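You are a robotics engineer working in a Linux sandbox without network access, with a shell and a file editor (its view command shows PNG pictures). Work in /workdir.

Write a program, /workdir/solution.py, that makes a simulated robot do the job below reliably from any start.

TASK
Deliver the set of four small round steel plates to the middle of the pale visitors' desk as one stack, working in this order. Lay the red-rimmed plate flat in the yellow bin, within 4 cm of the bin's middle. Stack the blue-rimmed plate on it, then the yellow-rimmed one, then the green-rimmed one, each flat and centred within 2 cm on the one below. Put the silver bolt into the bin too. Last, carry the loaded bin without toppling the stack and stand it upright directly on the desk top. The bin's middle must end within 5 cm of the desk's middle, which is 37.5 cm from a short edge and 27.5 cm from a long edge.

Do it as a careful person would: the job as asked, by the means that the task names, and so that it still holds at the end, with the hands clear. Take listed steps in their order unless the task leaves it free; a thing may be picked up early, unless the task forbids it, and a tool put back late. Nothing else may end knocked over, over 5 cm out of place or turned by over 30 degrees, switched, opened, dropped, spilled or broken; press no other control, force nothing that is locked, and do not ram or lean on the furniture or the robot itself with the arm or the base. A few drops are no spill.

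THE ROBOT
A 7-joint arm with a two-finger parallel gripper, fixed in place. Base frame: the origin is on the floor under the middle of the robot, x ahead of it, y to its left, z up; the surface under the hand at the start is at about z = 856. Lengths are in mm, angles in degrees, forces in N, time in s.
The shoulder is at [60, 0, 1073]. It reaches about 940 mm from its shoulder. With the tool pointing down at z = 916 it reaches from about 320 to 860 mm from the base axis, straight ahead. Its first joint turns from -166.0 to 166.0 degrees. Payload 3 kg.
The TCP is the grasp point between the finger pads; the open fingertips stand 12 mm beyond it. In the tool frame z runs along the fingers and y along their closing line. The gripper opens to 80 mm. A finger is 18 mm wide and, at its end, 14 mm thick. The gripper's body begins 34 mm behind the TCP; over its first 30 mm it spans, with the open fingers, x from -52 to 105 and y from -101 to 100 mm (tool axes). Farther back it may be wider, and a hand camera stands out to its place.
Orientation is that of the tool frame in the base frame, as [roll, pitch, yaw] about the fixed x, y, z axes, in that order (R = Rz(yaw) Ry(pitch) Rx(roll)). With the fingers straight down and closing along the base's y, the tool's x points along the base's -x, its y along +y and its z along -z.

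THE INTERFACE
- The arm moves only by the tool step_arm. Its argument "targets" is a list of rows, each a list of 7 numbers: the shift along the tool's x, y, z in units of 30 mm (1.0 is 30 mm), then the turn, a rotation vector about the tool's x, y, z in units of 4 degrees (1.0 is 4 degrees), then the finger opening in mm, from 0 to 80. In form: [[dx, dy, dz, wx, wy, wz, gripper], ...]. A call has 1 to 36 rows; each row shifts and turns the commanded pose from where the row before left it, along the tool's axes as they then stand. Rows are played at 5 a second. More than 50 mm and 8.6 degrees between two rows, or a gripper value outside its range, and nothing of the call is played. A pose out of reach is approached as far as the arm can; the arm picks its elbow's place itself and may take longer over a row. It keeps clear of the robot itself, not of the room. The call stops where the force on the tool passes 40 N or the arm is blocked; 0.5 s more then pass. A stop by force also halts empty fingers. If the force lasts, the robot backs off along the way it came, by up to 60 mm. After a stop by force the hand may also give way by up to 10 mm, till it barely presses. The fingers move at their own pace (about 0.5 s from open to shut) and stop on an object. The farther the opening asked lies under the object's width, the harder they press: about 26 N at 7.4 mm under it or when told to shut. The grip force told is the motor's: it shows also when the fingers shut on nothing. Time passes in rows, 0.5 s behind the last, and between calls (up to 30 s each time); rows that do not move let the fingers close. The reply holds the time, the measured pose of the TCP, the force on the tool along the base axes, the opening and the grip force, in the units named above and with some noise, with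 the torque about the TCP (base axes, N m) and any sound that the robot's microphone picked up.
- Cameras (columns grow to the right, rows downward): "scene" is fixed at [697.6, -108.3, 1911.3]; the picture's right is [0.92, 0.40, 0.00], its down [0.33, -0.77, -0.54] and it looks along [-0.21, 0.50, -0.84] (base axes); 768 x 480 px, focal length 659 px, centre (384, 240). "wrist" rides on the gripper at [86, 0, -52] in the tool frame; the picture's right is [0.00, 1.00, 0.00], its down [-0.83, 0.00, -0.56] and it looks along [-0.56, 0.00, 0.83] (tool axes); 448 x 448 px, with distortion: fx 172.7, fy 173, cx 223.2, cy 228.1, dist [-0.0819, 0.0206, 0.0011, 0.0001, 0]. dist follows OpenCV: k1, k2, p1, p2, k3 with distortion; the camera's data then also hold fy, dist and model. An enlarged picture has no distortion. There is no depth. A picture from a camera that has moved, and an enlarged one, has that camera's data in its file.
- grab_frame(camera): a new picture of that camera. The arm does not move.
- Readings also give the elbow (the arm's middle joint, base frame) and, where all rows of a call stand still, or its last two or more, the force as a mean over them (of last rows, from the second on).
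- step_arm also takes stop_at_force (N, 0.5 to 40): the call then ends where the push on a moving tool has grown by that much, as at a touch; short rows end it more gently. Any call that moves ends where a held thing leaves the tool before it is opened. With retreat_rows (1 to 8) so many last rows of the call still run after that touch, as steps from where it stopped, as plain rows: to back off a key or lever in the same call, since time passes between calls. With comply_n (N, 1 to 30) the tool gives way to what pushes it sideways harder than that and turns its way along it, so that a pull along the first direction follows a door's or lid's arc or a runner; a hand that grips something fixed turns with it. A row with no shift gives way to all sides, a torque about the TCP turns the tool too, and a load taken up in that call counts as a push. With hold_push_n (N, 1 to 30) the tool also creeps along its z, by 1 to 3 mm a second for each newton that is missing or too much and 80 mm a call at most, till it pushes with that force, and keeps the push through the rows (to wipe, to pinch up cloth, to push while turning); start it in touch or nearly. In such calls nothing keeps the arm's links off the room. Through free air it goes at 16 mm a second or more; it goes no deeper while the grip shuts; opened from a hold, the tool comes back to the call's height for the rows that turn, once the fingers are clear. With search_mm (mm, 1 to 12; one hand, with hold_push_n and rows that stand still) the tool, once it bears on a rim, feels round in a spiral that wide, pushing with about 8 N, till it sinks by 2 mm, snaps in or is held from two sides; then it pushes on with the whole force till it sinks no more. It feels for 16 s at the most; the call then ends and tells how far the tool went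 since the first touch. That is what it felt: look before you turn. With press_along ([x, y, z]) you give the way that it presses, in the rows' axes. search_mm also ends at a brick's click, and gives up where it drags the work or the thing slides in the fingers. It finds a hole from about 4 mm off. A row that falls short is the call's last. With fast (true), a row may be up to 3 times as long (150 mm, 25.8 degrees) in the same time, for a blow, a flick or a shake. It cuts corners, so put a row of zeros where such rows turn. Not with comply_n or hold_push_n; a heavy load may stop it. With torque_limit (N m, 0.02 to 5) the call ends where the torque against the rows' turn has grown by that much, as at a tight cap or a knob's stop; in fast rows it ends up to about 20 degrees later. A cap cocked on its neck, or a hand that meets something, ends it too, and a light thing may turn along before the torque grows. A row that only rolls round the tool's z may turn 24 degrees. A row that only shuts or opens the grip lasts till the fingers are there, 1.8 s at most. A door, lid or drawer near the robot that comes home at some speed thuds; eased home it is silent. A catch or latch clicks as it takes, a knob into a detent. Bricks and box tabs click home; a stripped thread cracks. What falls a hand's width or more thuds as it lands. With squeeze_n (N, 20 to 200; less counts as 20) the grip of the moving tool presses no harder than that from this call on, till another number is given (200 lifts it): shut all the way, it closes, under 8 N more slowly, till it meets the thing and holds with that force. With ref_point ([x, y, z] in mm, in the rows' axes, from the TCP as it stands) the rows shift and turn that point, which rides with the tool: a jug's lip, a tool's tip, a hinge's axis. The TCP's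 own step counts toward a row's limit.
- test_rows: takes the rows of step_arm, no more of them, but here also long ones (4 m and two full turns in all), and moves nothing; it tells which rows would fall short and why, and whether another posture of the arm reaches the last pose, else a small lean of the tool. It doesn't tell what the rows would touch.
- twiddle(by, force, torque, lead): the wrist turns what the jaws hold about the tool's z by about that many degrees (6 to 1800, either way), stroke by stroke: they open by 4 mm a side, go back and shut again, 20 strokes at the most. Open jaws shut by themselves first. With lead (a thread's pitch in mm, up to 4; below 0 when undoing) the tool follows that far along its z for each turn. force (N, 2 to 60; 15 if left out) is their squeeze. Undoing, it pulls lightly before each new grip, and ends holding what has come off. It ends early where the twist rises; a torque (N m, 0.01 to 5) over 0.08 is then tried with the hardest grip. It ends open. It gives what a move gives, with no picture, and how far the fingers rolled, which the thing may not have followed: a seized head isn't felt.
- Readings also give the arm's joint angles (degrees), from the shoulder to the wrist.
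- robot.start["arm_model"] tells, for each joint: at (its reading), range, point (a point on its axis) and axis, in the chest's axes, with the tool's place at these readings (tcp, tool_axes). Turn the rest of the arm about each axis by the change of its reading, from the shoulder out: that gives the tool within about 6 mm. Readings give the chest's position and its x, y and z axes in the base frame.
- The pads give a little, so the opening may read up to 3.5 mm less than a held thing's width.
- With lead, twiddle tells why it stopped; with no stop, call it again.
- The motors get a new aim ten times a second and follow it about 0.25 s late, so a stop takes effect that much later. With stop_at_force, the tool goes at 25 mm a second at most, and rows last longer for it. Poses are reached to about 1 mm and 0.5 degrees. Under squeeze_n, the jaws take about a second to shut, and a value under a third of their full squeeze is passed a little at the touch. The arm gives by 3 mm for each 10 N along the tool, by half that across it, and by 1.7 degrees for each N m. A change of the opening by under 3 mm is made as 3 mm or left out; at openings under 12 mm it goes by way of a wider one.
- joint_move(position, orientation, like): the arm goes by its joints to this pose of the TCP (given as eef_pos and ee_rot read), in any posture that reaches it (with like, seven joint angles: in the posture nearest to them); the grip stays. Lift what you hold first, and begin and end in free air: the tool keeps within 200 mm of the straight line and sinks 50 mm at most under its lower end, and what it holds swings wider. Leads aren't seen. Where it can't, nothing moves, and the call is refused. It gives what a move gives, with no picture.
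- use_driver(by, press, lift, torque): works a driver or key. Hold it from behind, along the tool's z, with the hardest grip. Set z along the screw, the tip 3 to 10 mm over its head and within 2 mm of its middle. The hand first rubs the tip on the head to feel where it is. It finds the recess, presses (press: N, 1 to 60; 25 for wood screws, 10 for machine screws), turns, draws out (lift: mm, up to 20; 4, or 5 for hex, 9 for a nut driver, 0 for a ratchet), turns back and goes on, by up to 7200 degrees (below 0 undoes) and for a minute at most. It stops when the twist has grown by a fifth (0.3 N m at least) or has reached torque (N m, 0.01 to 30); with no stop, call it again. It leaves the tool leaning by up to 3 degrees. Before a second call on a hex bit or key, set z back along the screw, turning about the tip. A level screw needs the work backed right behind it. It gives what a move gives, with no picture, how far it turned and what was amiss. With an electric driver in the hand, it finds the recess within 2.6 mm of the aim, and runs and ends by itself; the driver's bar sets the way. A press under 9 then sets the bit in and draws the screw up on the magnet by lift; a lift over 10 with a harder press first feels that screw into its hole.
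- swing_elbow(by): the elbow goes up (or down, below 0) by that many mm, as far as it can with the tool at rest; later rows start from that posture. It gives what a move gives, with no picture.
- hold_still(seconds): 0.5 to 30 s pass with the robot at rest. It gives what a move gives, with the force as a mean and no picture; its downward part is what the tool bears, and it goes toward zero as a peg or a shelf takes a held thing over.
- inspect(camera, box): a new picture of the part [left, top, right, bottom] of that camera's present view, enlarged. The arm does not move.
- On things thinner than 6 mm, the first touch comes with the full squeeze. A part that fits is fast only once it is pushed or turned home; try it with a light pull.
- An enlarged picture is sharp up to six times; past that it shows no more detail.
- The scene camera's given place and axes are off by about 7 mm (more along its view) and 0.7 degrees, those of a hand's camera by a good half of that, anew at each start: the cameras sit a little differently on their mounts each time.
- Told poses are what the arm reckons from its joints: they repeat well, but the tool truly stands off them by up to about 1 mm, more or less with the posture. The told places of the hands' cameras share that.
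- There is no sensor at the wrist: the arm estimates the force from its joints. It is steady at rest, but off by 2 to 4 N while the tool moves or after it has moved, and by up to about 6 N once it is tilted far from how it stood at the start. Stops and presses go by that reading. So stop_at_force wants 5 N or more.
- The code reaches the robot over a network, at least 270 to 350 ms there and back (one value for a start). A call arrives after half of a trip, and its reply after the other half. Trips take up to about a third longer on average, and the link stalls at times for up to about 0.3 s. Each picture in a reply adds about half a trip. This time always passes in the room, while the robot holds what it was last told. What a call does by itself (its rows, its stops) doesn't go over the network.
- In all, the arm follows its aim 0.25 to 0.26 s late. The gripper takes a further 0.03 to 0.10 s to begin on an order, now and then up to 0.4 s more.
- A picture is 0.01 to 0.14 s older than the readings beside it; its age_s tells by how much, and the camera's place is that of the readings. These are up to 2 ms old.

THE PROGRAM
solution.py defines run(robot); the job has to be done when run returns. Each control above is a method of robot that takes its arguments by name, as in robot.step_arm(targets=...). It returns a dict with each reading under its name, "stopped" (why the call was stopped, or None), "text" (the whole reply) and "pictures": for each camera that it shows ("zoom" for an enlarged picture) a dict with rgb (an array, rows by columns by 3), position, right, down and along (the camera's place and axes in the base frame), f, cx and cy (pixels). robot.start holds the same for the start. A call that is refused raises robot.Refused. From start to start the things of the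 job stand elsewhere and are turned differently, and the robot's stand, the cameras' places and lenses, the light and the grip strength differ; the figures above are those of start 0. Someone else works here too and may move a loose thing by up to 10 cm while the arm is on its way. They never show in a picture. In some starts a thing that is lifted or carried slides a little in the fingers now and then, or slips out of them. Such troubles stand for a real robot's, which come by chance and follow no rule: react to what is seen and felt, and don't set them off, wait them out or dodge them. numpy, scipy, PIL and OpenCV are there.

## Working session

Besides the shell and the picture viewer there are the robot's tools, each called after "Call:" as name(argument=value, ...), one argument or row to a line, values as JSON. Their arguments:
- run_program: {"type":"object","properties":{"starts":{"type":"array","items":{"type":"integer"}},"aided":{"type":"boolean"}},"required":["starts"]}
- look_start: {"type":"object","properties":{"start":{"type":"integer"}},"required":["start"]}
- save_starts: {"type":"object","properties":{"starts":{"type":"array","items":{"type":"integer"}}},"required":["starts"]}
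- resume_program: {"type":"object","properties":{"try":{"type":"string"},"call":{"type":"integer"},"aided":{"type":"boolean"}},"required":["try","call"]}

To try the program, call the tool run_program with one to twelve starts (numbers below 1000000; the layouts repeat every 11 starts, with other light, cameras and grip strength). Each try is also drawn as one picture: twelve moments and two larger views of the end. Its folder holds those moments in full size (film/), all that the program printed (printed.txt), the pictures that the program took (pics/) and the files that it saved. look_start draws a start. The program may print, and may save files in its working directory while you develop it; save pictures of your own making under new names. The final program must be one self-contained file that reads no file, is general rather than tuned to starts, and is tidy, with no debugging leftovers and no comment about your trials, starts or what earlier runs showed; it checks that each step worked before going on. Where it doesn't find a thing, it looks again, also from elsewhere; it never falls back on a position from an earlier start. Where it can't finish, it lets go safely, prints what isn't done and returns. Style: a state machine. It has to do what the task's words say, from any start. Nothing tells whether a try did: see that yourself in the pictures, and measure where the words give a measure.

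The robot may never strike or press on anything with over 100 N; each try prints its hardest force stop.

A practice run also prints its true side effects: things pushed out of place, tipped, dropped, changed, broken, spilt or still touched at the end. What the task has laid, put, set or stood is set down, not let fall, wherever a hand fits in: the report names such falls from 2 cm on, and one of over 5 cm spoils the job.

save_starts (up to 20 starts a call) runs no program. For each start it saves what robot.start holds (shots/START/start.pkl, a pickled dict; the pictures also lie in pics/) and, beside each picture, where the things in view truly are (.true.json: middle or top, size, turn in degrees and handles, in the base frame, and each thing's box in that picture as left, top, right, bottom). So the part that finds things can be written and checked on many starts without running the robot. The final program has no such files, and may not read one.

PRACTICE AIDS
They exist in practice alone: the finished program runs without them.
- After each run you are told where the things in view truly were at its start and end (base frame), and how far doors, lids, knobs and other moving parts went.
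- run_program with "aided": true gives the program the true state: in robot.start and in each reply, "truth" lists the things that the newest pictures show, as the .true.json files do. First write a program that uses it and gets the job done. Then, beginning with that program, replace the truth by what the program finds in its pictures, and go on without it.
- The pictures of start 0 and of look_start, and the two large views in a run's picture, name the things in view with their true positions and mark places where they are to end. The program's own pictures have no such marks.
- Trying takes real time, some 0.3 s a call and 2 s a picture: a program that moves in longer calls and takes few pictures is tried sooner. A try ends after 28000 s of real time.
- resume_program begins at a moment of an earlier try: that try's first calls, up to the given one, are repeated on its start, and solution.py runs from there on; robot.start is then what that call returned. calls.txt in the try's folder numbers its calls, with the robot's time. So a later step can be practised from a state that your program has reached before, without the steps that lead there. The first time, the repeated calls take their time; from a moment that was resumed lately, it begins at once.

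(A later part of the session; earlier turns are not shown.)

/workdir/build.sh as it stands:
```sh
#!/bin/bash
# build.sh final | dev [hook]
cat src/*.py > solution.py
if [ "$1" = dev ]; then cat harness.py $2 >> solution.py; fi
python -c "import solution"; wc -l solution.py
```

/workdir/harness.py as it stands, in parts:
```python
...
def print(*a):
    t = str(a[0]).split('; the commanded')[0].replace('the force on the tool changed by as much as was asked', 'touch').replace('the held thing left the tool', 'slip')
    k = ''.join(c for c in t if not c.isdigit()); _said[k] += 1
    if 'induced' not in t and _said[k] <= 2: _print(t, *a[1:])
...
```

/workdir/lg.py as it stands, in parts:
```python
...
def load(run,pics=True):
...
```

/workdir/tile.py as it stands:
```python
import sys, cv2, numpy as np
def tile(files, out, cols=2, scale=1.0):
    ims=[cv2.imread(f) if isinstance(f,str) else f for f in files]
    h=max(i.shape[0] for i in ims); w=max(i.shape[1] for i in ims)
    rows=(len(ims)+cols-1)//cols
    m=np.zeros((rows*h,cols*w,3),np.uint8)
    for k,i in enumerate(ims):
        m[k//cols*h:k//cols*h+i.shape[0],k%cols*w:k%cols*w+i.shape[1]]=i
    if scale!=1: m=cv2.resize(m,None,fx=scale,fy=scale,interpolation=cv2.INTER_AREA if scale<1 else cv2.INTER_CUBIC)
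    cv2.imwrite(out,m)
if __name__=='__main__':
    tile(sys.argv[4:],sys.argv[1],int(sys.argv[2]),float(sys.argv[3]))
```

Call:
run_program(
  starts=[100,101,102,103,104,105,106,107,108,109,110,111],
)

```text
start 100: the program ran to its end; ended at 289 s after 164 calls; force stops 0; side effects: none; picture: runs/039_start100/film.png
truly, at the start (base frame, mm): stop disc middle [292.0, 520.0, 862.0], turned 52.0 degrees; mill bin top [668.0, 340.0, 879.0], turned -45.0 degrees; stop disc middle [553.0, 414.0, 862.0], turned 119.0 degrees; stop disc middle [371.0, 226.0, 862.0], turned -158.0 degrees; stop disc middle [453.0, 97.0, 862.0], turned 23.0 degrees; bolt middle [693.0, 614.0, 865.0], turned -90.0 degrees; worn end mill bin middle [669.0, 340.0, 910.0], turned -45.0 degrees; visitor counter top [501.0, 484.0, 856.0], turned -64.0 degrees; potted plant middle [241.0, 603.0, 933.0], turned -45.0 degrees; bowl of dried flowers middle [285.0, 740.0, 911.0], turned -45.0 degrees
truly, at the end (base frame, mm): stop disc middle [478.0, 481.0, 866.0], turned 42.0 degrees; mill bin top [505.0, 486.0, 860.0], turned -45.0 degrees; stop disc middle [477.0, 481.0, 878.0], turned 119.0 degrees; stop disc middle [477.0, 481.0, 890.0], turned -158.0 degrees; stop disc middle [476.0, 481.0, 902.0], turned 22.0 degrees; bolt middle [480.0, 424.0, 869.0], turned 133.0 degrees; worn end mill bin middle [505.0, 486.0, 891.0], turned -45.0 degrees; visitor counter top [501.0, 484.0, 856.0], turned -64.0 degrees; potted plant middle [241.0, 603.0, 933.0], turned -45.0 degrees; bench scale middle [655.0, 327.0, 865.0], turned -45.0 degrees; bench scale tare button middle [633.0, 228.0, 875.0], slid to -0.0 (shut 0.0, open 2.0); leaflet box middle [540.0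, 745.0, 886.0], turned -64.0 degrees; bowl of dried flowers middle [285.0, 740.0, 911.0], turned -45.0 degrees
truly, parts that move: bench scale tare button slides from 0 (shut) to 2 (open) mm: 0.2 at the start, 0 to 2 on the way, -0 at the end
Done: the loaded bin stands at the desk's middle.

start 101: the program ran to its end; ended at 290 s after 175 calls; force stops 0; side effects: none; picture: runs/039_start101/film.png
truly, at the start (base frame, mm): stop disc middle [584.0, 437.0, 862.0], turned -76.0 degrees; mill bin top [723.0, 285.0, 879.0], turned -45.0 degrees; stop disc middle [501.0, 321.0, 862.0], turned -58.0 degrees; stop disc middle [436.0, 175.0, 862.0], turned -40.0 degrees; stop disc middle [402.0, 262.0, 862.0], turned 9.0 degrees; bolt middle [657.0, 529.0, 865.0], turned 106.0 degrees; worn end mill bin middle [724.0, 286.0, 910.0], turned -45.0 degrees; visitor counter top [501.0, 484.0, 856.0], turned -64.0 degrees; potted plant middle [296.0, 548.0, 933.0], turned -45.0 degrees; bowl of dried flowers middle [340.0, 685.0, 911.0], turned -45.0 degrees
truly, at the end (base frame, mm): stop disc middle [477.0, 484.0, 866.0], turned -80.0 degrees; mill bin top [505.0, 487.0, 860.0], turned -50.0 degrees; stop disc middle [476.0, 483.0, 878.0], turned -63.0 degrees; stop disc middle [476.0, 483.0, 890.0], turned -44.0 degrees; stop disc middle [475.0, 483.0, 902.0], turned 8.0 degrees; bolt middle [478.0, 424.0, 869.0], turned 129.0 degrees; worn end mill bin middle [505.0, 487.0, 891.0], turned -50.0 degrees; visitor counter top [501.0, 484.0, 856.0], turned -64.0 degrees; potted plant middle [296.0, 548.0, 933.0], turned -45.0 degrees; bowl of dried flowers middle [340.0, 685.0, 911.0], turned -45.0 degrees; leaflet box middle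 [540.0, 745.0, 886.0], turned -64.0 degrees; bench scale middle [710.0, 273.0, 865.0], turned -45.0 degrees; bench scale tare button middle [689.0, 173.0, 875.0], slid to -0.0 (shut 0.0, open 2.0)
truly, parts that move: bench scale tare button slides from 0 (shut) to 2 (open) mm: 0.2 at the start, -0 to 2 on the way, -0 at the end
approach (green): it isn't where it was
Done: the loaded bin stands at the desk's middle.

start 102: the program ran to its end; ended at 242 s after 144 calls; force stops 0; side effects: none; picture: runs/039_start102/film.png
truly, at the start (base frame, mm): stop disc middle [391.0, 353.0, 862.0], turned -22.0 degrees; mill bin top [750.0, 329.0, 879.0], turned -45.0 degrees; stop disc middle [482.0, 589.0, 862.0], turned 117.0 degrees; stop disc middle [499.0, 419.0, 862.0], turned -17.0 degrees; stop disc middle [464.0, 173.0, 862.0], turned -36.0 degrees; bolt middle [605.0, 419.0, 865.0], turned -131.0 degrees; worn end mill bin middle [751.0, 329.0, 910.0], turned -45.0 degrees; visitor counter top [537.0, 519.0, 856.0], turned -64.0 degrees
truly, at the end (base frame, mm): stop disc middle [513.0, 520.0, 866.0], turned -27.0 degrees; stop disc middle [512.0, 520.0, 878.0], turned 108.0 degrees; stop disc middle [511.0, 520.0, 890.0], turned -27.0 degrees; stop disc middle [510.0, 520.0, 902.0], turned -39.0 degrees; bolt middle [515.0, 462.0, 869.0], turned -51.0 degrees; worn end mill bin middle [541.0, 522.0, 891.0], turned -50.0 degrees; potted plant middle [323.0, 592.0, 933.0], turned -45.0 degrees; bowl of dried flowers middle [367.0, 729.0, 911.0], turned -45.0 degrees; leaflet box middle [575.0, 780.0, 886.0], turned -64.0 degrees; bench scale middle [737.0, 316.0, 865.0], turned -45.0 degrees; bench scale tare button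 middle [716.0, 216.0, 875.0], slid to -0.0 (shut 0.0, open 2.0)
truly, parts that move: bench scale tare button slides from 0 (shut) to 2 (open) mm: 0.2 at the start, -0 to 2 on the way, -0 at the end
Done: the loaded bin stands at the desk's middle.

start 103: the program ran to its end; ended at 298 s after 176 calls; force stops 0; side effects: none; picture: runs/039_start103/film.png
truly, at the start (base frame, mm): stop disc middle [535.0, 456.0, 862.0], turned -110.0 degrees; mill bin top [669.0, 294.0, 879.0], turned -45.0 degrees; stop disc middle [470.0, 333.0, 862.0], turned 100.0 degrees; stop disc middle [351.0, 348.0, 862.0], turned 3.0 degrees; stop disc middle [470.0, 172.0, 862.0], turned -94.0 degrees; bolt middle [684.0, 489.0, 865.0], turned 77.0 degrees; worn end mill bin middle [669.0, 295.0, 910.0], turned -45.0 degrees; visitor counter top [501.0, 484.0, 856.0], turned -64.0 degrees
truly, at the end (base frame, mm): stop disc middle [478.0, 482.0, 866.0], turned -111.0 degrees; mill bin top [505.0, 487.0, 860.0], turned -45.0 degrees; stop disc middle [478.0, 483.0, 878.0], turned 103.0 degrees; stop disc middle [478.0, 484.0, 890.0], turned 6.0 degrees; stop disc middle [477.0, 484.0, 902.0], turned -94.0 degrees; bolt middle [488.0, 425.0, 869.0], turned 134.0 degrees; worn end mill bin middle [505.0, 487.0, 891.0], turned -45.0 degrees; visitor counter top [501.0, 484.0, 856.0], turned -64.0 degrees; potted plant middle [242.0, 556.0, 933.0], turned -45.0 degrees; bowl of dried flowers middle [286.0, 694.0, 911.0], turned -45.0 degrees; bench scale middle [656.0, 281.0, 865.0], turned -45.0 degrees; leaflet box middle [540.0, 745.0, 886.0], turned -64.0 degrees; bench scale tare button middle [634.0, 182.0, 875.0], slid to -0.0 (shut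 0.0, open 2.0)
truly, parts that move: bench scale tare button slides from 0 (shut) to 2 (open) mm: 0.2 at the start, 0 to 2 on the way, -0 at the end
grip (bolt): the fingers are 0 mm apart
Done: the loaded bin stands at the desk's middle.

start 104: the program ran to its end; ended at 228 s after 128 calls; force stops 0; side effects: none; picture: runs/039_start104/film.png
truly, at the start (base frame, mm): stop disc middle [404.0, 520.0, 862.0], turned -50.0 degrees; mill bin top [669.0, 269.0, 879.0], turned -45.0 degrees; stop disc middle [427.0, 340.0, 862.0], turned -24.0 degrees; stop disc middle [470.0, 196.0, 862.0], turned 34.0 degrees; stop disc middle [447.0, 30.0, 862.0], turned 128.0 degrees; bolt middle [561.0, 545.0, 865.0], turned -177.0 degrees; worn end mill bin middle [669.0, 269.0, 910.0], turned -45.0 degrees; visitor counter top [501.0, 413.0, 856.0], turned -64.0 degrees; potted plant middle [242.0, 531.0, 933.0], turned -45.0 degrees; bowl of dried flowers middle [285.0, 669.0, 911.0], turned -45.0 degrees
truly, at the end (base frame, mm): stop disc middle [480.0, 412.0, 866.0], turned -61.0 degrees; mill bin top [506.0, 417.0, 860.0], turned -45.0 degrees; stop disc middle [481.0, 412.0, 878.0], turned -23.0 degrees; stop disc middle [481.0, 413.0, 890.0], turned 4.0 degrees; stop disc middle [481.0, 414.0, 902.0], turned 128.0 degrees; bolt middle [490.0, 355.0, 869.0], turned 133.0 degrees; worn end mill bin middle [506.0, 417.0, 891.0], turned -45.0 degrees; potted plant middle [242.0, 531.0, 933.0], turned -45.0 degrees; bench scale middle [656.0, 256.0, 865.0], turned -45.0 degrees; bench scale tare button middle [634.0, 157.0, 875.0], slid to -0.0 (shut 0.0, open 2.0); leaflet box middle [540.0, 674.0, 886.0], turned -64.0 degrees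; bowl of dried flowers middle [285.0, 669.0, 911.0], turned -45.0 degrees
truly, parts that move: bench scale tare button slides from 0 (shut) to 2 (open) mm: 0.2 at the start, -0 to 2 on the way, -0 at the end
Done: the loaded bin stands at the desk's middle.

start 105: the program ran to its end; ended at 256 s after 150 calls; force stops 0; side effects: none; picture: runs/039_start105/film.png
truly, at the start (base frame, mm): stop disc middle [270.0, 317.0, 862.0], turned -131.0 degrees; mill bin top [631.0, 256.0, 879.0], turned -45.0 degrees; stop disc middle [404.0, 612.0, 862.0], turned -63.0 degrees; stop disc middle [423.0, 91.0, 862.0], turned -69.0 degrees; stop disc middle [387.0, 288.0, 862.0], turned -44.0 degrees; bolt middle [692.0, 531.0, 865.0], turned -115.0 degrees; worn end mill bin middle [631.0, 256.0, 910.0], turned -45.0 degrees; visitor counter top [466.0, 448.0, 856.0], turned -64.0 degrees; bench scale tare button middle [596.0, 144.0, 875.0], slid to 0.2 (shut 0.0, open 2.0); bench scale middle [618.0, 243.0, 865.0], turned -45.0 degrees
truly, at the end (base frame, mm): stop disc middle [443.0, 443.0, 866.0], turned -147.0 degrees; mill bin top [471.0, 449.0, 860.0], turned -45.0 degrees; stop disc middle [443.0, 442.0, 878.0], turned -123.0 degrees; stop disc middle [442.0, 441.0, 890.0], turned -69.0 degrees; stop disc middle [441.0, 440.0, 902.0], turned -44.0 degrees; bolt middle [452.0, 381.0, 869.0], turned -47.0 degrees; worn end mill bin middle [471.0, 449.0, 891.0], turned -45.0 degrees; visitor counter top [466.0, 448.0, 856.0], turned -64.0 degrees; potted plant middle [204.0, 518.0, 933.0], turned -45.0 degrees; bowl of dried flowers middle [248.0, 655.0, 911.0], turned -45.0 degrees; bench scale middle [618.0, 243.0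, 865.0], turned -45.0 degrees; leaflet box middle [505.0, 709.0, 886.0], turned -64.0 degrees
truly, parts that move: bench scale tare button slides from 0 (shut) to 2 (open) mm: 0.2 at the start, 0 to 2 on the way, -0 at the end
Done: the loaded bin stands at the desk's middle.

start 106: the program ran to its end; ended at 220 s after 128 calls; force stops 0; side effects: none; picture: runs/039_start106/film.png
truly, at the start (base frame, mm): stop disc middle [411.0, 418.0, 862.0], turned 141.0 degrees; mill bin top [659.0, 284.0, 879.0], turned -45.0 degrees; stop disc middle [501.0, 534.0, 862.0], turned 56.0 degrees; stop disc middle [414.0, 266.0, 862.0], turned 27.0 degrees; stop disc middle [484.0, 181.0, 862.0], turned -127.0 degrees; bolt middle [484.0, 403.0, 865.0], turned -141.0 degrees; worn end mill bin middle [659.0, 285.0, 910.0], turned -45.0 degrees; visitor counter top [501.0, 484.0, 856.0], turned -64.0 degrees; potted plant middle [233.0, 547.0, 933.0], turned -45.0 degrees; bowl of dried flowers middle [276.0, 684.0, 911.0], turned -45.0 degrees
truly, at the end (base frame, mm): stop disc middle [475.0, 482.0, 866.0], turned 141.0 degrees; mill bin top [503.0, 487.0, 860.0], turned -45.0 degrees; stop disc middle [473.0, 481.0, 878.0], turned 57.0 degrees; stop disc middle [472.0, 482.0, 890.0], turned 22.0 degrees; stop disc middle [470.0, 482.0, 902.0], turned -177.0 degrees; bolt middle [484.0, 426.0, 869.0], turned 134.0 degrees; worn end mill bin middle [503.0, 487.0, 891.0], turned -45.0 degrees; visitor counter top [501.0, 484.0, 856.0], turned -64.0 degrees; potted plant middle [233.0, 547.0, 933.0], turned -45.0 degrees; bowl of dried flowers middle [276.0, 684.0, 911.0], turned -45.0 degrees; bench scale middle [646.0, 272.0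, 865.0], turned -45.0 degrees; leaflet box middle [540.0, 745.0, 886.0], turned -64.0 degrees; bench scale tare button middle [624.0, 172.0, 875.0], slid to -0.0 (shut 0.0, open 2.0)
truly, parts that move: bench scale tare button slides from 0 (shut) to 2 (open) mm: 0.2 at the start, -0 to 2 on the way, -0 at the end
Done: the loaded bin stands at the desk's middle.

start 107: the program ran to its end; ended at 401 s after 220 calls; force stops 0; side effects: none; picture: runs/039_start107/film.png
truly, at the start (base frame, mm): stop disc middle [515.0, 320.0, 862.0], turned -85.0 degrees; mill bin top [756.0, 253.0, 879.0], turned -45.0 degrees; stop disc middle [611.0, 561.0, 862.0], turned -145.0 degrees; stop disc middle [401.0, 248.0, 862.0], turned -24.0 degrees; stop disc middle [580.0, 172.0, 862.0], turned -78.0 degrees; bolt middle [707.0, 567.0, 865.0], turned 153.0 degrees; worn end mill bin middle [756.0, 253.0, 910.0], turned -45.0 degrees; visitor counter top [536.0, 448.0, 856.0], turned -64.0 degrees
truly, at the end (base frame, mm): stop disc middle [510.0, 450.0, 866.0], turned -90.0 degrees; mill bin top [539.0, 452.0, 860.0], turned -50.0 degrees; stop disc middle [509.0, 450.0, 878.0], turned -169.0 degrees; stop disc middle [508.0, 450.0, 890.0], turned -29.0 degrees; stop disc middle [507.0, 449.0, 902.0], turned -133.0 degrees; bolt middle [507.0, 393.0, 869.0], turned 129.0 degrees; worn end mill bin middle [539.0, 452.0, 891.0], turned -50.0 degrees; potted plant middle [329.0, 516.0, 933.0], turned -45.0 degrees; bowl of dried flowers middle [372.0, 653.0, 911.0], turned -45.0 degrees; leaflet box middle [575.0, 710.0, 886.0], turned -64.0 degrees; bench scale middle [743.0, 240.0, 865.0], turned -45.0 degrees; bench scale tare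 button middle [721.0, 140.0, 875.0], slid to -0.0 (shut 0.0, open 2.0)
truly, parts that move: bench scale tare button slides from 0 (shut) to 2 (open) mm: 0.2 at the start, -0 to 2 on the way, -0 at the end
approach (bolt): it isn't where it was
approach (bolt): it isn't where it was
approach (bolt): it isn't where it was
Done: the loaded bin stands at the desk's middle.

start 108: the program ran to its end; ended at 389 s after 226 calls; force stops 0; side effects: none; picture: runs/039_start108/film.png
truly, at the start (base frame, mm): stop disc middle [582.0, 564.0, 862.0], turned -107.0 degrees; mill bin top [728.0, 352.0, 879.0], turned -45.0 degrees; stop disc middle [436.0, 518.0, 862.0], turned 132.0 degrees; stop disc middle [420.0, 222.0, 862.0], turned -63.0 degrees; stop disc middle [396.0, 338.0, 862.0], turned 72.0 degrees; bolt middle [514.0, 616.0, 865.0], turned 105.0 degrees; worn end mill bin middle [728.0, 352.0, 910.0], turned -45.0 degrees; visitor counter top [501.0, 554.0, 856.0], turned -64.0 degrees
truly, at the end (base frame, mm): stop disc middle [477.0, 555.0, 866.0], turned -117.0 degrees; mill bin top [506.0, 557.0, 860.0], turned -50.0 degrees; stop disc middle [477.0, 554.0, 878.0], turned 87.0 degrees; stop disc middle [475.0, 555.0, 890.0], turned -73.0 degrees; stop disc middle [473.0, 556.0, 902.0], turned 63.0 degrees; bolt middle [481.0, 498.0, 869.0], turned 129.0 degrees; worn end mill bin middle [506.0, 557.0, 891.0], turned -50.0 degrees; visitor counter top [501.0, 554.0, 856.0], turned -64.0 degrees; potted plant middle [301.0, 614.0, 933.0], turned -45.0 degrees; bowl of dried flowers middle [344.0, 752.0, 911.0], turned -45.0 degrees; leaflet box middle [540.0, 815.0, 886.0], turned -64.0 degrees; bench scale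 middle [715.0, 339.0, 865.0], turned -45.0 degrees; bench scale tare button middle [693.0, 239.0, 875.0], slid to -0.0 (shut 0.0, open 2.0)
truly, parts that move: bench scale tare button slides from 0 (shut) to 2 (open) mm: 0.2 at the start, -0 to 2 on the way, -0 at the end
carry (red): stopped in row 14: the held thing left the tool; the commanded pose is now the measured one
carry (red): stopped in row 6: the held thing left the tool; the commanded pose is now the measured one
carry (bolt): stopped in row 10: the held thing left the tool; the commanded pose is now the measured one
Done: the loaded bin stands at the desk's middle.

start 109: the program ran to its end; ended at 255 s after 148 calls; force stops 0; side effects: none; picture: runs/039_start109/film.png
truly, at the start (base frame, mm): stop disc middle [356.0, 632.0, 862.0], turned 59.0 degrees; mill bin top [672.0, 337.0, 879.0], turned -45.0 degrees; stop disc middle [479.0, 391.0, 862.0], turned -97.0 degrees; stop disc middle [407.0, 175.0, 862.0], turned 128.0 degrees; stop disc middle [509.0, 198.0, 862.0], turned -51.0 degrees; bolt middle [417.0, 525.0, 865.0], turned 79.0 degrees; worn end mill bin middle [672.0, 337.0, 910.0], turned -45.0 degrees; visitor counter top [501.0, 484.0, 856.0], turned -64.0 degrees; bench scale tare button middle [637.0, 224.0, 875.0], slid to 0.2 (shut 0.0, open 2.0)
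truly, at the end (base frame, mm): stop disc middle [477.0, 481.0, 866.0], turned 58.0 degrees; stop disc middle [478.0, 480.0, 878.0], turned -98.0 degrees; stop disc middle [478.0, 480.0, 890.0], turned 127.0 degrees; stop disc middle [477.0, 480.0, 902.0], turned -24.0 degrees; bolt middle [486.0, 425.0, 869.0], turned 133.0 degrees; worn end mill bin middle [505.0, 485.0, 891.0], turned -45.0 degrees; potted plant middle [244.0, 600.0, 933.0], turned -45.0 degrees; bench scale middle [659.0, 324.0, 865.0], turned -45.0 degrees; leaflet box middle [540.0, 745.0, 886.0], turned -64.0 degrees; bench scale tare button middle [637.0, 224.0, 875.0], slid to -0.0 (shut 0.0, open 2.0); bowl of dried flowers middle [288.0, 737.0, 911.0], turned -45.0 degrees
truly, parts that move: bench scale tare button slides from 0 (shut) to 2 (open) mm: 0.2 at the start, -0 to 2 on the way, -0 at the end
Done: the loaded bin stands at the desk's middle.

start 110: the program ran to its end; ended at 458 s after 268 calls; force stops 0; side effects: none; picture: runs/039_start110/film.png
truly, at the start (base frame, mm): stop disc middle [349.0, 530.0, 862.0], turned -151.0 degrees; mill bin top [709.0, 371.0, 879.0], turned -45.0 degrees; stop disc middle [515.0, 582.0, 862.0], turned -4.0 degrees; stop disc middle [413.0, 246.0, 862.0], turned -5.0 degrees; stop disc middle [496.0, 282.0, 862.0], turned 147.0 degrees; bolt middle [431.0, 438.0, 865.0], turned 142.0 degrees; worn end mill bin middle [709.0, 371.0, 910.0], turned -45.0 degrees; visitor counter top [537.0, 519.0, 856.0], turned -64.0 degrees
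truly, at the end (base frame, mm): stop disc middle [513.0, 518.0, 866.0], turned 67.0 degrees; mill bin top [540.0, 522.0, 860.0], turned -45.0 degrees; stop disc middle [512.0, 519.0, 878.0], turned -23.0 degrees; stop disc middle [514.0, 520.0, 890.0], turned -9.0 degrees; stop disc middle [513.0, 520.0, 902.0], turned 123.0 degrees; bolt middle [523.0, 461.0, 869.0], turned 134.0 degrees; worn end mill bin middle [540.0, 522.0, 891.0], turned -45.0 degrees; visitor counter top [537.0, 519.0, 856.0], turned -64.0 degrees; potted plant middle [282.0, 633.0, 933.0], turned -45.0 degrees; bench scale middle [696.0, 358.0, 865.0], turned -45.0 degrees; leaflet box middle [575.0, 780.0, 886.0], turned -64.0 degrees; bench scale tare button middle [674.0, 258.0, 875.0], slid to -0.0 (shut 0.0, open 2.0); bowl of dried flowers middle [325.0, 771.0, 911.0], turned -45.0 degrees
truly, parts that move: bench scale tare button slides from 0 (shut) to 2 (open) mm: 0.2 at the start, -0 to 2 on the way, -0 at the end
carry (red): stopped in row 11: the held thing left the tool; the commanded pose is now the measured one
carry (blue): stopped in row 6: the held thing left the tool; the commanded pose is now the measured one
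carry (blue): stopped in row 8: the held thing left the tool; the commanded pose is now the measured one
carry (yellow): stopped in row 9: the held thing left the tool; the commanded pose is now the measured one
Done: the loaded bin stands at the desk's middle.

start 111: the program ran to its end; ended at 1836 s after 910 calls; force stops 0; side effects: none; picture: runs/039_start111/film.png
truly, at the start (base frame, mm): stop disc middle [292.0, 520.0, 862.0], turned 52.0 degrees; mill bin top [668.0, 340.0, 879.0], turned -45.0 degrees; stop disc middle [553.0, 415.0, 862.0], turned 119.0 degrees; stop disc middle [370.0, 226.0, 862.0], turned -158.0 degrees; stop disc middle [453.0, 97.0, 862.0], turned 23.0 degrees; bolt middle [693.0, 614.0, 865.0], turned -89.0 degrees; worn end mill bin middle [668.0, 341.0, 910.0], turned -45.0 degrees; visitor counter top [501.0, 484.0, 856.0], turned -64.0 degrees
truly, at the end (base frame, mm): stop disc middle [478.0, 480.0, 866.0], turned 69.0 degrees; mill bin top [504.0, 486.0, 860.0], turned -44.0 degrees; stop disc middle [477.0, 479.0, 878.0], turned 114.0 degrees; stop disc middle [478.0, 479.0, 890.0], turned -157.0 degrees; stop disc middle [478.0, 478.0, 902.0], turned 24.0 degrees; bolt middle [484.0, 422.0, 869.0], turned 134.0 degrees; worn end mill bin middle [504.0, 486.0, 891.0], turned -44.0 degrees; visitor counter top [501.0, 484.0, 856.0], turned -64.0 degrees; potted plant middle [241.0, 603.0, 933.0], turned -45.0 degrees; bench scale middle [655.0, 328.0, 865.0], turned -45.0 degrees; bench scale tare button middle [633.0, 228.0, 875.0], slid to -0.0 (shut 0.0, open 2.0); leaflet box middle [540.0, 745.0, 886.0], turned -64.0 degrees; bowl of dried flowers middle [285.0, 740.0, 911.0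], turned -45.0 degrees
truly, parts that move: bench scale tare button slides from 0 (shut) to 2 (open) mm: 0.2 at the start, -0 to 2 on the way, -0 at the end
carry (red): stopped in row 5: the held thing left the tool; the commanded pose is now the measured one
carry (red): stopped in row 6: the held thing left the tool; the commanded pose is now the measured one
carry (blue): stopped in row 4: the held thing left the tool; the commanded pose is now the measured one
carry (green): stopped in row 15: the held thing left the tool; the commanded pose is now the measured one
carry (green): stopped in row 8: the held thing left the tool; the commanded pose is now the measured one
Done: the loaded bin stands at the desk's middle.
```

View /workdir/runs/039_start111/film.png

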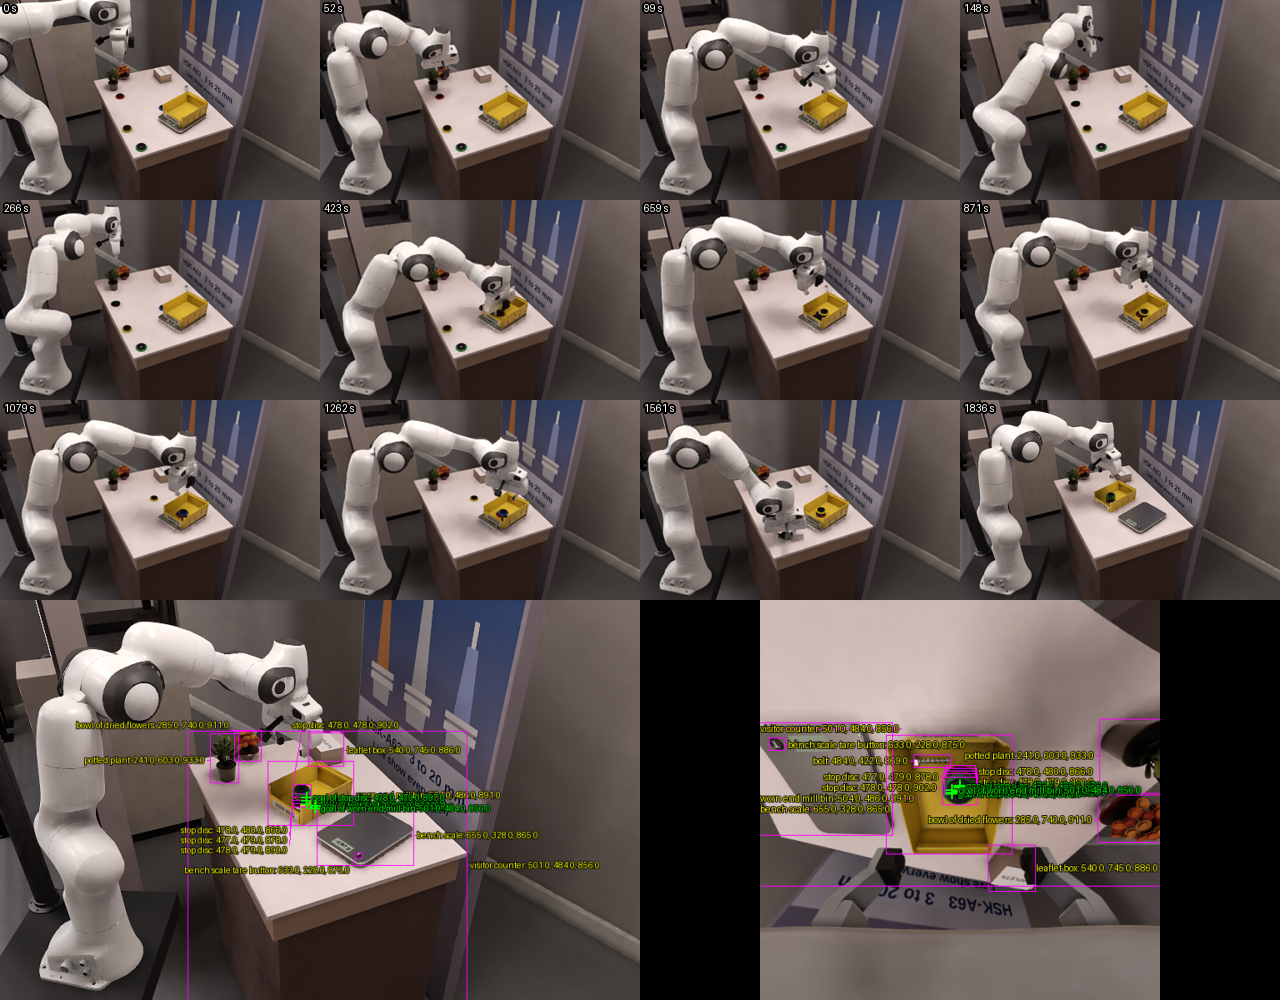

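```bash
cd /workdir; head -5 runs/039_start111/calls.txt | cut -c1-200; ls runs/039_start111/pics | wc -l; ls runs/039_start111/pics | head -5; ./build.sh dev
```

```text
1 2.7 s step_arm
2 3.1 s grab_frame
3 7.8 s step_arm
4 8.2 s grab_frame
5 11.3 s step_arm
896
000_scene.json
000_scene.png
000_wrist.json
000_wrist.png
002_wrist.json
1508 solution.py
```

Call:
run_program(
  starts=[107,111],
  aided=true,
)

```text
start 107: the program ran to its end; ended at 442 s after 248 calls; force stops 0; side effects: none; picture: runs/040_start107/film.png
truly, at the start (base frame, mm): stop disc middle [515.0, 320.0, 862.0], turned -85.0 degrees; mill bin top [756.0, 253.0, 879.0], turned -45.0 degrees; stop disc middle [611.0, 561.0, 862.0], turned -145.0 degrees; stop disc middle [401.0, 248.0, 862.0], turned -24.0 degrees; stop disc middle [580.0, 172.0, 862.0], turned -78.0 degrees; bolt middle [707.0, 567.0, 865.0], turned 153.0 degrees; worn end mill bin middle [756.0, 253.0, 910.0], turned -45.0 degrees; visitor counter top [536.0, 448.0, 856.0], turned -64.0 degrees
truly, at the end (base frame, mm): stop disc middle [511.0, 448.0, 866.0], turned -90.0 degrees; mill bin top [539.0, 451.0, 860.0], turned -50.0 degrees; stop disc middle [509.0, 449.0, 878.0], turned -126.0 degrees; stop disc middle [508.0, 450.0, 890.0], turned -29.0 degrees; stop disc middle [506.0, 450.0, 902.0], turned -133.0 degrees; bolt middle [514.0, 392.0, 869.0], turned 129.0 degrees; worn end mill bin middle [539.0, 451.0, 891.0], turned -50.0 degrees; visitor counter top [536.0, 448.0, 856.0], turned -64.0 degrees; potted plant middle [329.0, 516.0, 933.0], turned -45.0 degrees; bowl of dried flowers middle [372.0, 653.0, 911.0], turned -45.0 degrees; leaflet box middle [575.0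, 710.0, 886.0], turned -64.0 degrees; bench scale middle [743.0, 240.0, 865.0], turned -45.0 degrees; bench scale tare button middle [721.0, 140.0, 875.0], slid to -0.0 (shut 0.0, open 2.0)
truly, parts that move: bench scale tare button slides from 0 (shut) to 2 (open) mm: 0.2 at the start, -0 to 2 on the way, -0 at the end
approach (bolt): it isn't where it was
approach (bolt): it isn't where it was
Done: the loaded bin stands at the desk's middle.
439 s _red _blu _blu _yel _gre ?bol ?bol ?bol _bol _bol

start 111: the program ran to its end; ended at 305 s after 165 calls; force stops 0; side effects: none; picture: runs/040_start111/film.png
truly, at the start (base frame, mm): stop disc middle [292.0, 520.0, 862.0], turned 52.0 degrees; mill bin top [668.0, 340.0, 879.0], turned -45.0 degrees; stop disc middle [553.0, 415.0, 862.0], turned 119.0 degrees; stop disc middle [370.0, 226.0, 862.0], turned -158.0 degrees; stop disc middle [453.0, 97.0, 862.0], turned 23.0 degrees; bolt middle [693.0, 614.0, 865.0], turned -89.0 degrees; worn end mill bin middle [668.0, 341.0, 910.0], turned -45.0 degrees; visitor counter top [501.0, 484.0, 856.0], turned -64.0 degrees
truly, at the end (base frame, mm): stop disc middle [478.0, 481.0, 866.0], turned 23.0 degrees; mill bin top [505.0, 487.0, 860.0], turned -45.0 degrees; stop disc middle [478.0, 481.0, 878.0], turned 113.0 degrees; stop disc middle [478.0, 482.0, 890.0], turned -158.0 degrees; stop disc middle [476.0, 482.0, 902.0], turned 22.0 degrees; bolt middle [480.0, 426.0, 869.0], turned -47.0 degrees; worn end mill bin middle [505.0, 487.0, 891.0], turned -45.0 degrees; potted plant middle [241.0, 603.0, 933.0], turned -45.0 degrees; bench scale middle [655.0, 328.0, 865.0], turned -45.0 degrees; bench scale tare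 button middle [633.0, 228.0, 875.0], slid to -0.0 (shut 0.0, open 2.0); leaflet box middle [540.0, 745.0, 886.0], turned -64.0 degrees; bowl of dried flowers middle [285.0, 740.0, 911.0], turned -45.0 degrees
truly, parts that move: bench scale tare button slides from 0 (shut) to 2 (open) mm: 0.2 at the start, -0 to 2 on the way, -0 at the end
Done: the loaded bin stands at the desk's middle.
302 s _red _red _blu _yel _gre _bol _bol
```

```bash
cd /workdir; cp final_v1.py solution.py; cat runs/039_start111/pics/002_wrist.json | head -c 600; echo; cat > /tmp/seq.py <<'EOF'
import sys,glob,cv2,numpy as np
sys.path.insert(0,'/workdir')
from tile import tile
run,a,b,kind,every,cols,size=sys.argv[1],float(sys.argv[2]),float(sys.argv[3]),sys.argv[4],int(sys.argv[5]),int(sys.argv[6]),int(sys.argv[7])
T={int(l.split()[0]):float(l.split()[1]) for l in open(f'runs/{run}/calls.txt')}
F=sorted(glob.glob(f'runs/{run}/pics/*_{kind}.png'),key=lambda f:int(f.split('/')[-1].split('_')[0]))
ims=[]
for f in F:
    n=int(f.split('/')[-1].split('_')[0]); t=T.get(n,0)
    if a<=t<=b:
        im=cv2.resize(cv2.imread(f),(size,size),interpolation=cv2.INTER_AREA); cv2.putText(im,f'{n} {t:.0f}s',(2,11),0,.4,(255,0,255),1); ims.append(im)
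tile(ims[::every],'/tmp/t.png',cols,1.0); print(len(ims))
EOF
python /tmp/seq.py 039_start111 30 440 zoom 1 10 140; ls runs/039_start111/pics | sed -n 1,40p | tr '\n' ' '
```

```text
{"position": [315.7, 418.4, 1248.9], "right": [-0.4396, 0.8982, -0.0032], "down": [0.7441, 0.3662, 0.5588], "along": [0.5031, 0.2433, -0.8293], "f": 172.7, "cx": 223.2, "cy": 228.1, "fy": 173.0, "dist": [-0.0819, 0.0206, 0.0011, 0.0001, 0], "model": "radial", "age_s": 0.033}
44
000_scene.json 000_scene.png 000_wrist.json 000_wrist.png 002_wrist.json 002_wrist.png 005_wrist.json 005_wrist.png 007_wrist.json 007_wrist.png 010_wrist.json 010_wrist.png 013_wrist.json 013_wrist.png 014_zoom.json 014_zoom.png 016_wrist.json 016_wrist.png 018_zoom.json 018_zoom.png 020_wrist.json 020_wrist.png 021_zoom.json 021_zoom.png 024_wrist.json 024_wrist.png 027_wrist.json 027_wrist.png 029_wrist.json 029_wrist.png 039_wrist.json 039_wrist.png 040_zoom.json 040_zoom.png 042_wrist.json 042_wrist.png 044_zoom.json 044_zoom.png 046_wrist.json 046_wrist.png 
```

View /tmp/t.png

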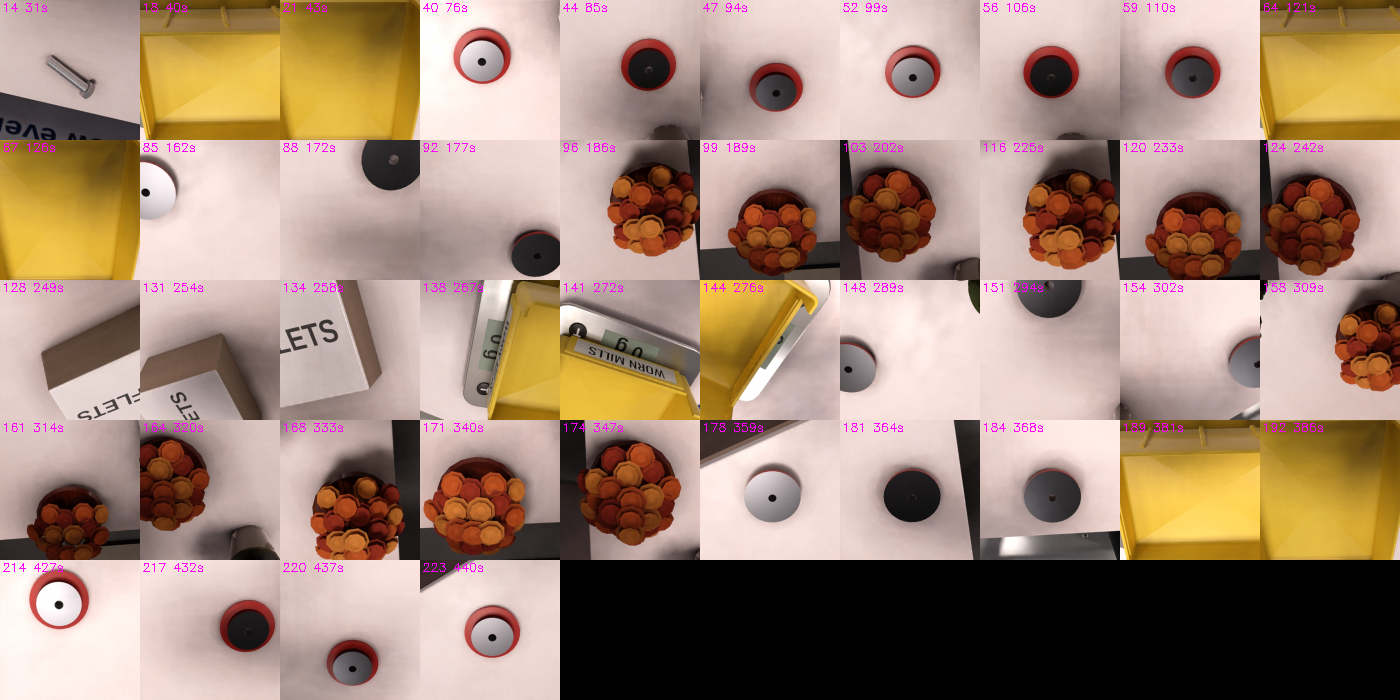

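```bash
cd /workdir; python /tmp/seq.py 039_start111 440 1836 zoom 2 12 120
```

```text
146
```

View /tmp/t.png

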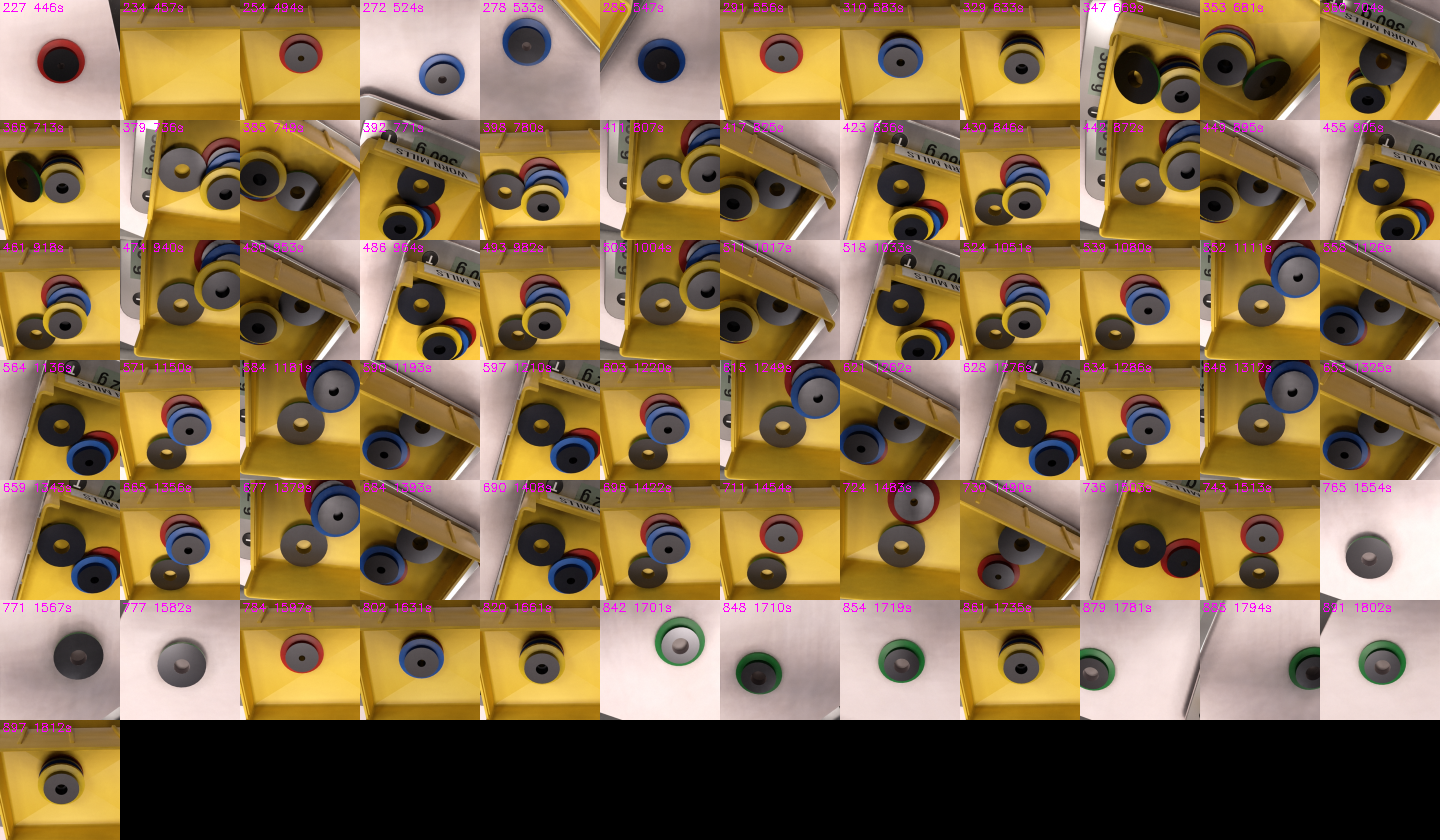

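```bash
cd /workdir; grep -v "fit_bin\|best_fit" runs/040_start107/notes.txt | grep -n "bolt" | cut -c1-150 | head -60; python lg.py 040_start107 approach_bolt 5 0.6
```

```text
3:    bolt_guesses [[707.0, 563.0, 856.0], [581.0, 655.0, 856.0], [737.0, 564.0, 856.0], [722.0, 537.0, 856.0]]
4:    fit_bolt ([703.8, 563.5, 856.0], 159, 0.0)
38: 180.1 call 113 approach bolt pose [702, 223, 1056, 180, 0, 225] gap 79.8
39:    fit_bolt None
41: 187.4 call 116 recover bolt pose [696, 555, 1055, 180, -25, 369] gap 79.8
42: 187.4 call 116 search bolt pose [696, 555, 1055, 180, -25, 369] gap 79.8
43:    bolt_guesses [[583.0, 656.0, 856.0], [706.0, 566.0, 856.0], [610.0, 669.0, 856.0], [733.0, 554.0, 856.0]]
44:    fit_bolt None
45:    fit_bolt None
46:    fit_bolt ([705.1, 563.3, 856.0], 159, 0.0)
47: 221.6 call 134 inspect bolt pose [634, 504, 1057, 180, 0, 221] gap 79.8
48: 230.2 call 140 decide bolt pose [701, 223, 1056, 180, 0, 225] gap 79.8
49: 230.2 call 140 approach bolt pose [701, 223, 1056, 180, 0, 225] gap 79.8
50:    fit_bolt None
52: 237.6 call 143 recover bolt pose [703, 560, 1056, 180, -25, 381] gap 79.8
53: 237.6 call 143 search bolt pose [703, 560, 1056, 180, -25, 381] gap 79.8
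54:    bolt_guesses [[583.0, 656.0, 856.0], [706.0, 566.0, 856.0], [610.0, 669.0, 856.0], [736.0, 561.0, 856.0]]
55:    fit_bolt None
56:    fit_bolt None
57:    fit_bolt ([704.2, 563.1, 856.0], 156, 0.0)
58: 271.8 call 161 inspect bolt pose [633, 503, 1055, 180, 0, 221] gap 79.8
59: 280.5 call 167 decide bolt pose [702, 224, 1057, 180, 0, 225] gap 79.8
60: 280.5 call 167 approach bolt pose [702, 224, 1057, 180, 0, 225] gap 79.8
61:    fit_bolt None
63: 287.9 call 170 recover bolt pose [701, 560, 1055, 180, -25, 378] gap 79.8
64: 287.9 call 170 search bolt pose [701, 560, 1055, 180, -25, 378] gap 79.8
65:    bolt_guesses [[583.0, 656.0, 856.0], [706.0, 566.0, 856.0], [610.0, 669.0, 856.0], [678.0, 577.0, 856.0]]
66:    fit_bolt None
67:    fit_bolt None
68:    fit_bolt ([704.2, 563.1, 856.0], 156, 0.0)
69: 322.0 call 188 inspect bolt pose [635, 502, 1055, 180, 0, 221] gap 79.8
70: 330.7 call 194 decide bolt pose [701, 223, 1055, 180, 0, 225] gap 79.8
71: 330.7 call 194 approach bolt pose [701, 223, 1055, 180, 0, 225] gap 79.8
72:    fit_bolt ([706.0, 568.5, 856.0], 153, 0.0)
73: 342.1 call 198 grip bolt pose [705, 569, 894, 180, -25, 378] gap 51.8
74: 345.6 call 200 carry bolt pose [706, 568, 874, 180, -25, 378] gap 8.4
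75: 348.0 call 201 set_down bolt pose [629, 494, 906, 180, -25, 378] gap 8.4
76: 351.8 call 203 inspect bolt pose [629, 494, 872, 180, -25, 378] gap 16.4
77: 366.2 call 210 decide bolt pose [702, 223, 1057, 180, 0, 225] gap 79.6
78: 366.2 call 210 approach bolt pose [702, 223, 1057, 180, 0, 225] gap 79.6
79:    fit_bolt ([630.7, 495.8, 856.0], 21, 0.0)
80: 377.2 call 214 grip bolt pose [630, 496, 890, 180, 0, 378] gap 51.6
81: 380.3 call 216 carry bolt pose [630, 496, 871, 180, 0, 378] gap 8.4
82: 387.5 call 217 set_down bolt pose [734, 191, 919, 180, 0, 315] gap 8.4
83: 391.0 call 219 inspect bolt pose [735, 192, 893, 180, 0, 315] gap 16.4
84:    fit_bolt ([732.9, 191.0, 879.0], 132, 0.0)
85: 402.8 call 228 decide bolt pose [701, 223, 1056, 180, 0, 225] gap 80.0
89:    fit_bolt ([510.7, 390.7, 860.0], 126, 0.0)Traceback (most recent call last):
  File "/workdir/lg.py", line 20, in <module>
    tile(ims,'/tmp/t.png',int(sys.argv[3]),float(sys.argv[4]))
    ~~~~^^^^^^^^^^^^^^^^^^^^^^^^^^^^^^^^^^^^^^^^^^^^^^^^^^^^^^
  File "/workdir/tile.py", line 4, in tile
    h=max(i.shape[0] for i in ims); w=max(i.shape[1] for i in ims)
ValueError: max() iterable argument is empty
```

View /tmp/t.png

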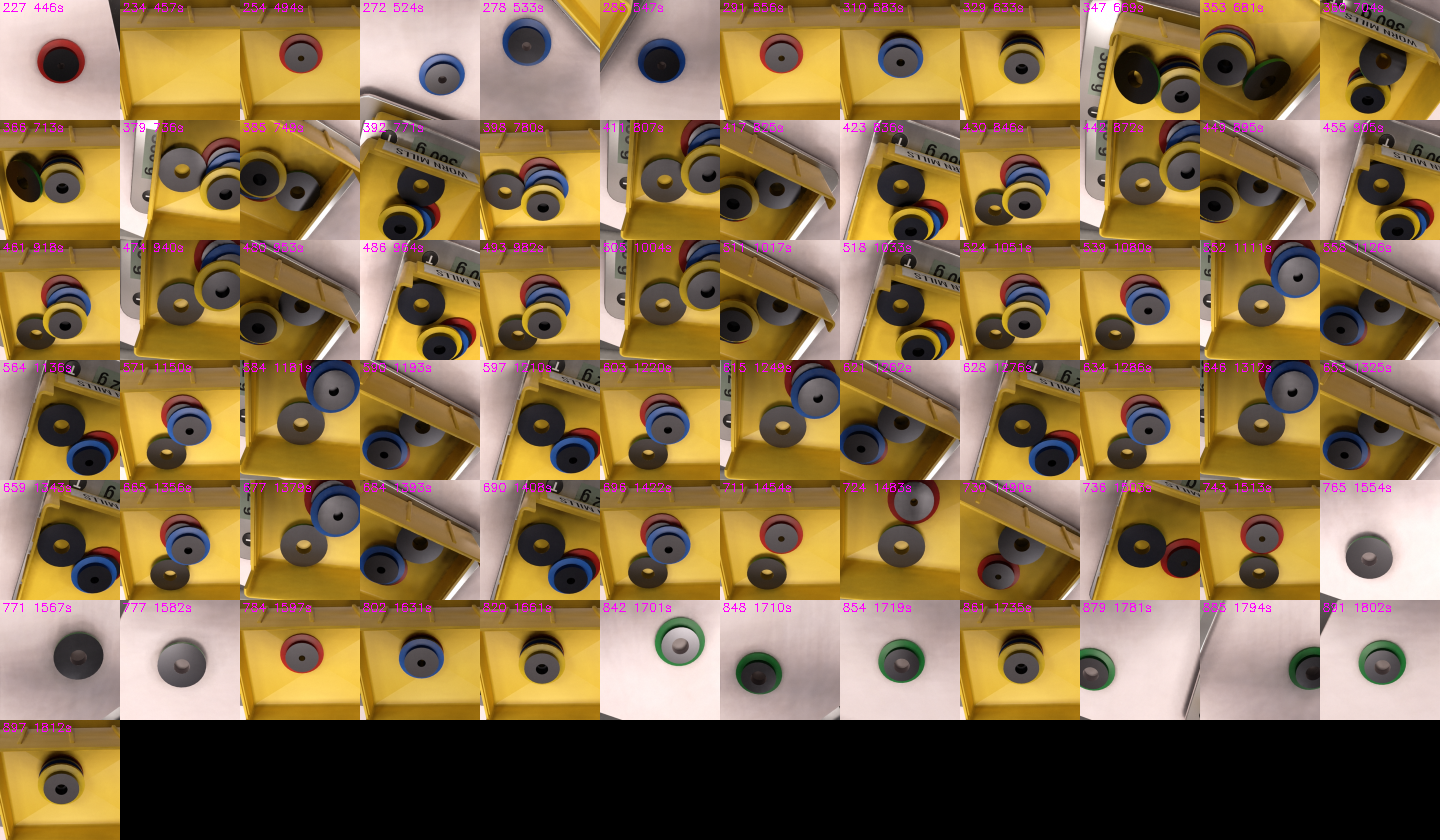

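```bash
cd /workdir; python lg.py 040_start107 11,115,116,134,143,170,197,213 4 0.75; python - <<'EOF'
from lg import load
L=load('040_start107',False)
for i in (11,116,134,143,170,197,213):
    t,k,r=L[i]; c=list(r['pictures'].values())[0]; print(i,t,k,c['f'],[round(x) for x in c['position']])
EOF
```

```text
11 inspect:survey_desk {'camera': 'wrist', 'box': [181, 193, 257, 269]} 1009.8 [570, 445, 1108]
116 inspect:approach_bolt {'camera': 'wrist', 'box': [174, 185, 256, 267]} 933.5 [750, 564, 1139]
134 inspect:search_bolt {'camera': 'wrist', 'box': [181, 193, 257, 269]} 1009.8 [568, 447, 1110]
143 inspect:approach_bolt {'camera': 'wrist', 'box': [178, 189, 260, 271]} 934.5 [755, 580, 1141]
170 inspect:approach_bolt {'camera': 'wrist', 'box': [177, 189, 259, 271]} 934.5 [754, 576, 1139]
197 inspect:approach_bolt {'camera': 'wrist', 'box': [177, 189, 259, 271]} 934.5 [753, 577, 1138]
213 inspect:approach_bolt {'camera': 'wrist', 'box': [175, 136, 263, 224]} 852.6 [711, 521, 1109]
```

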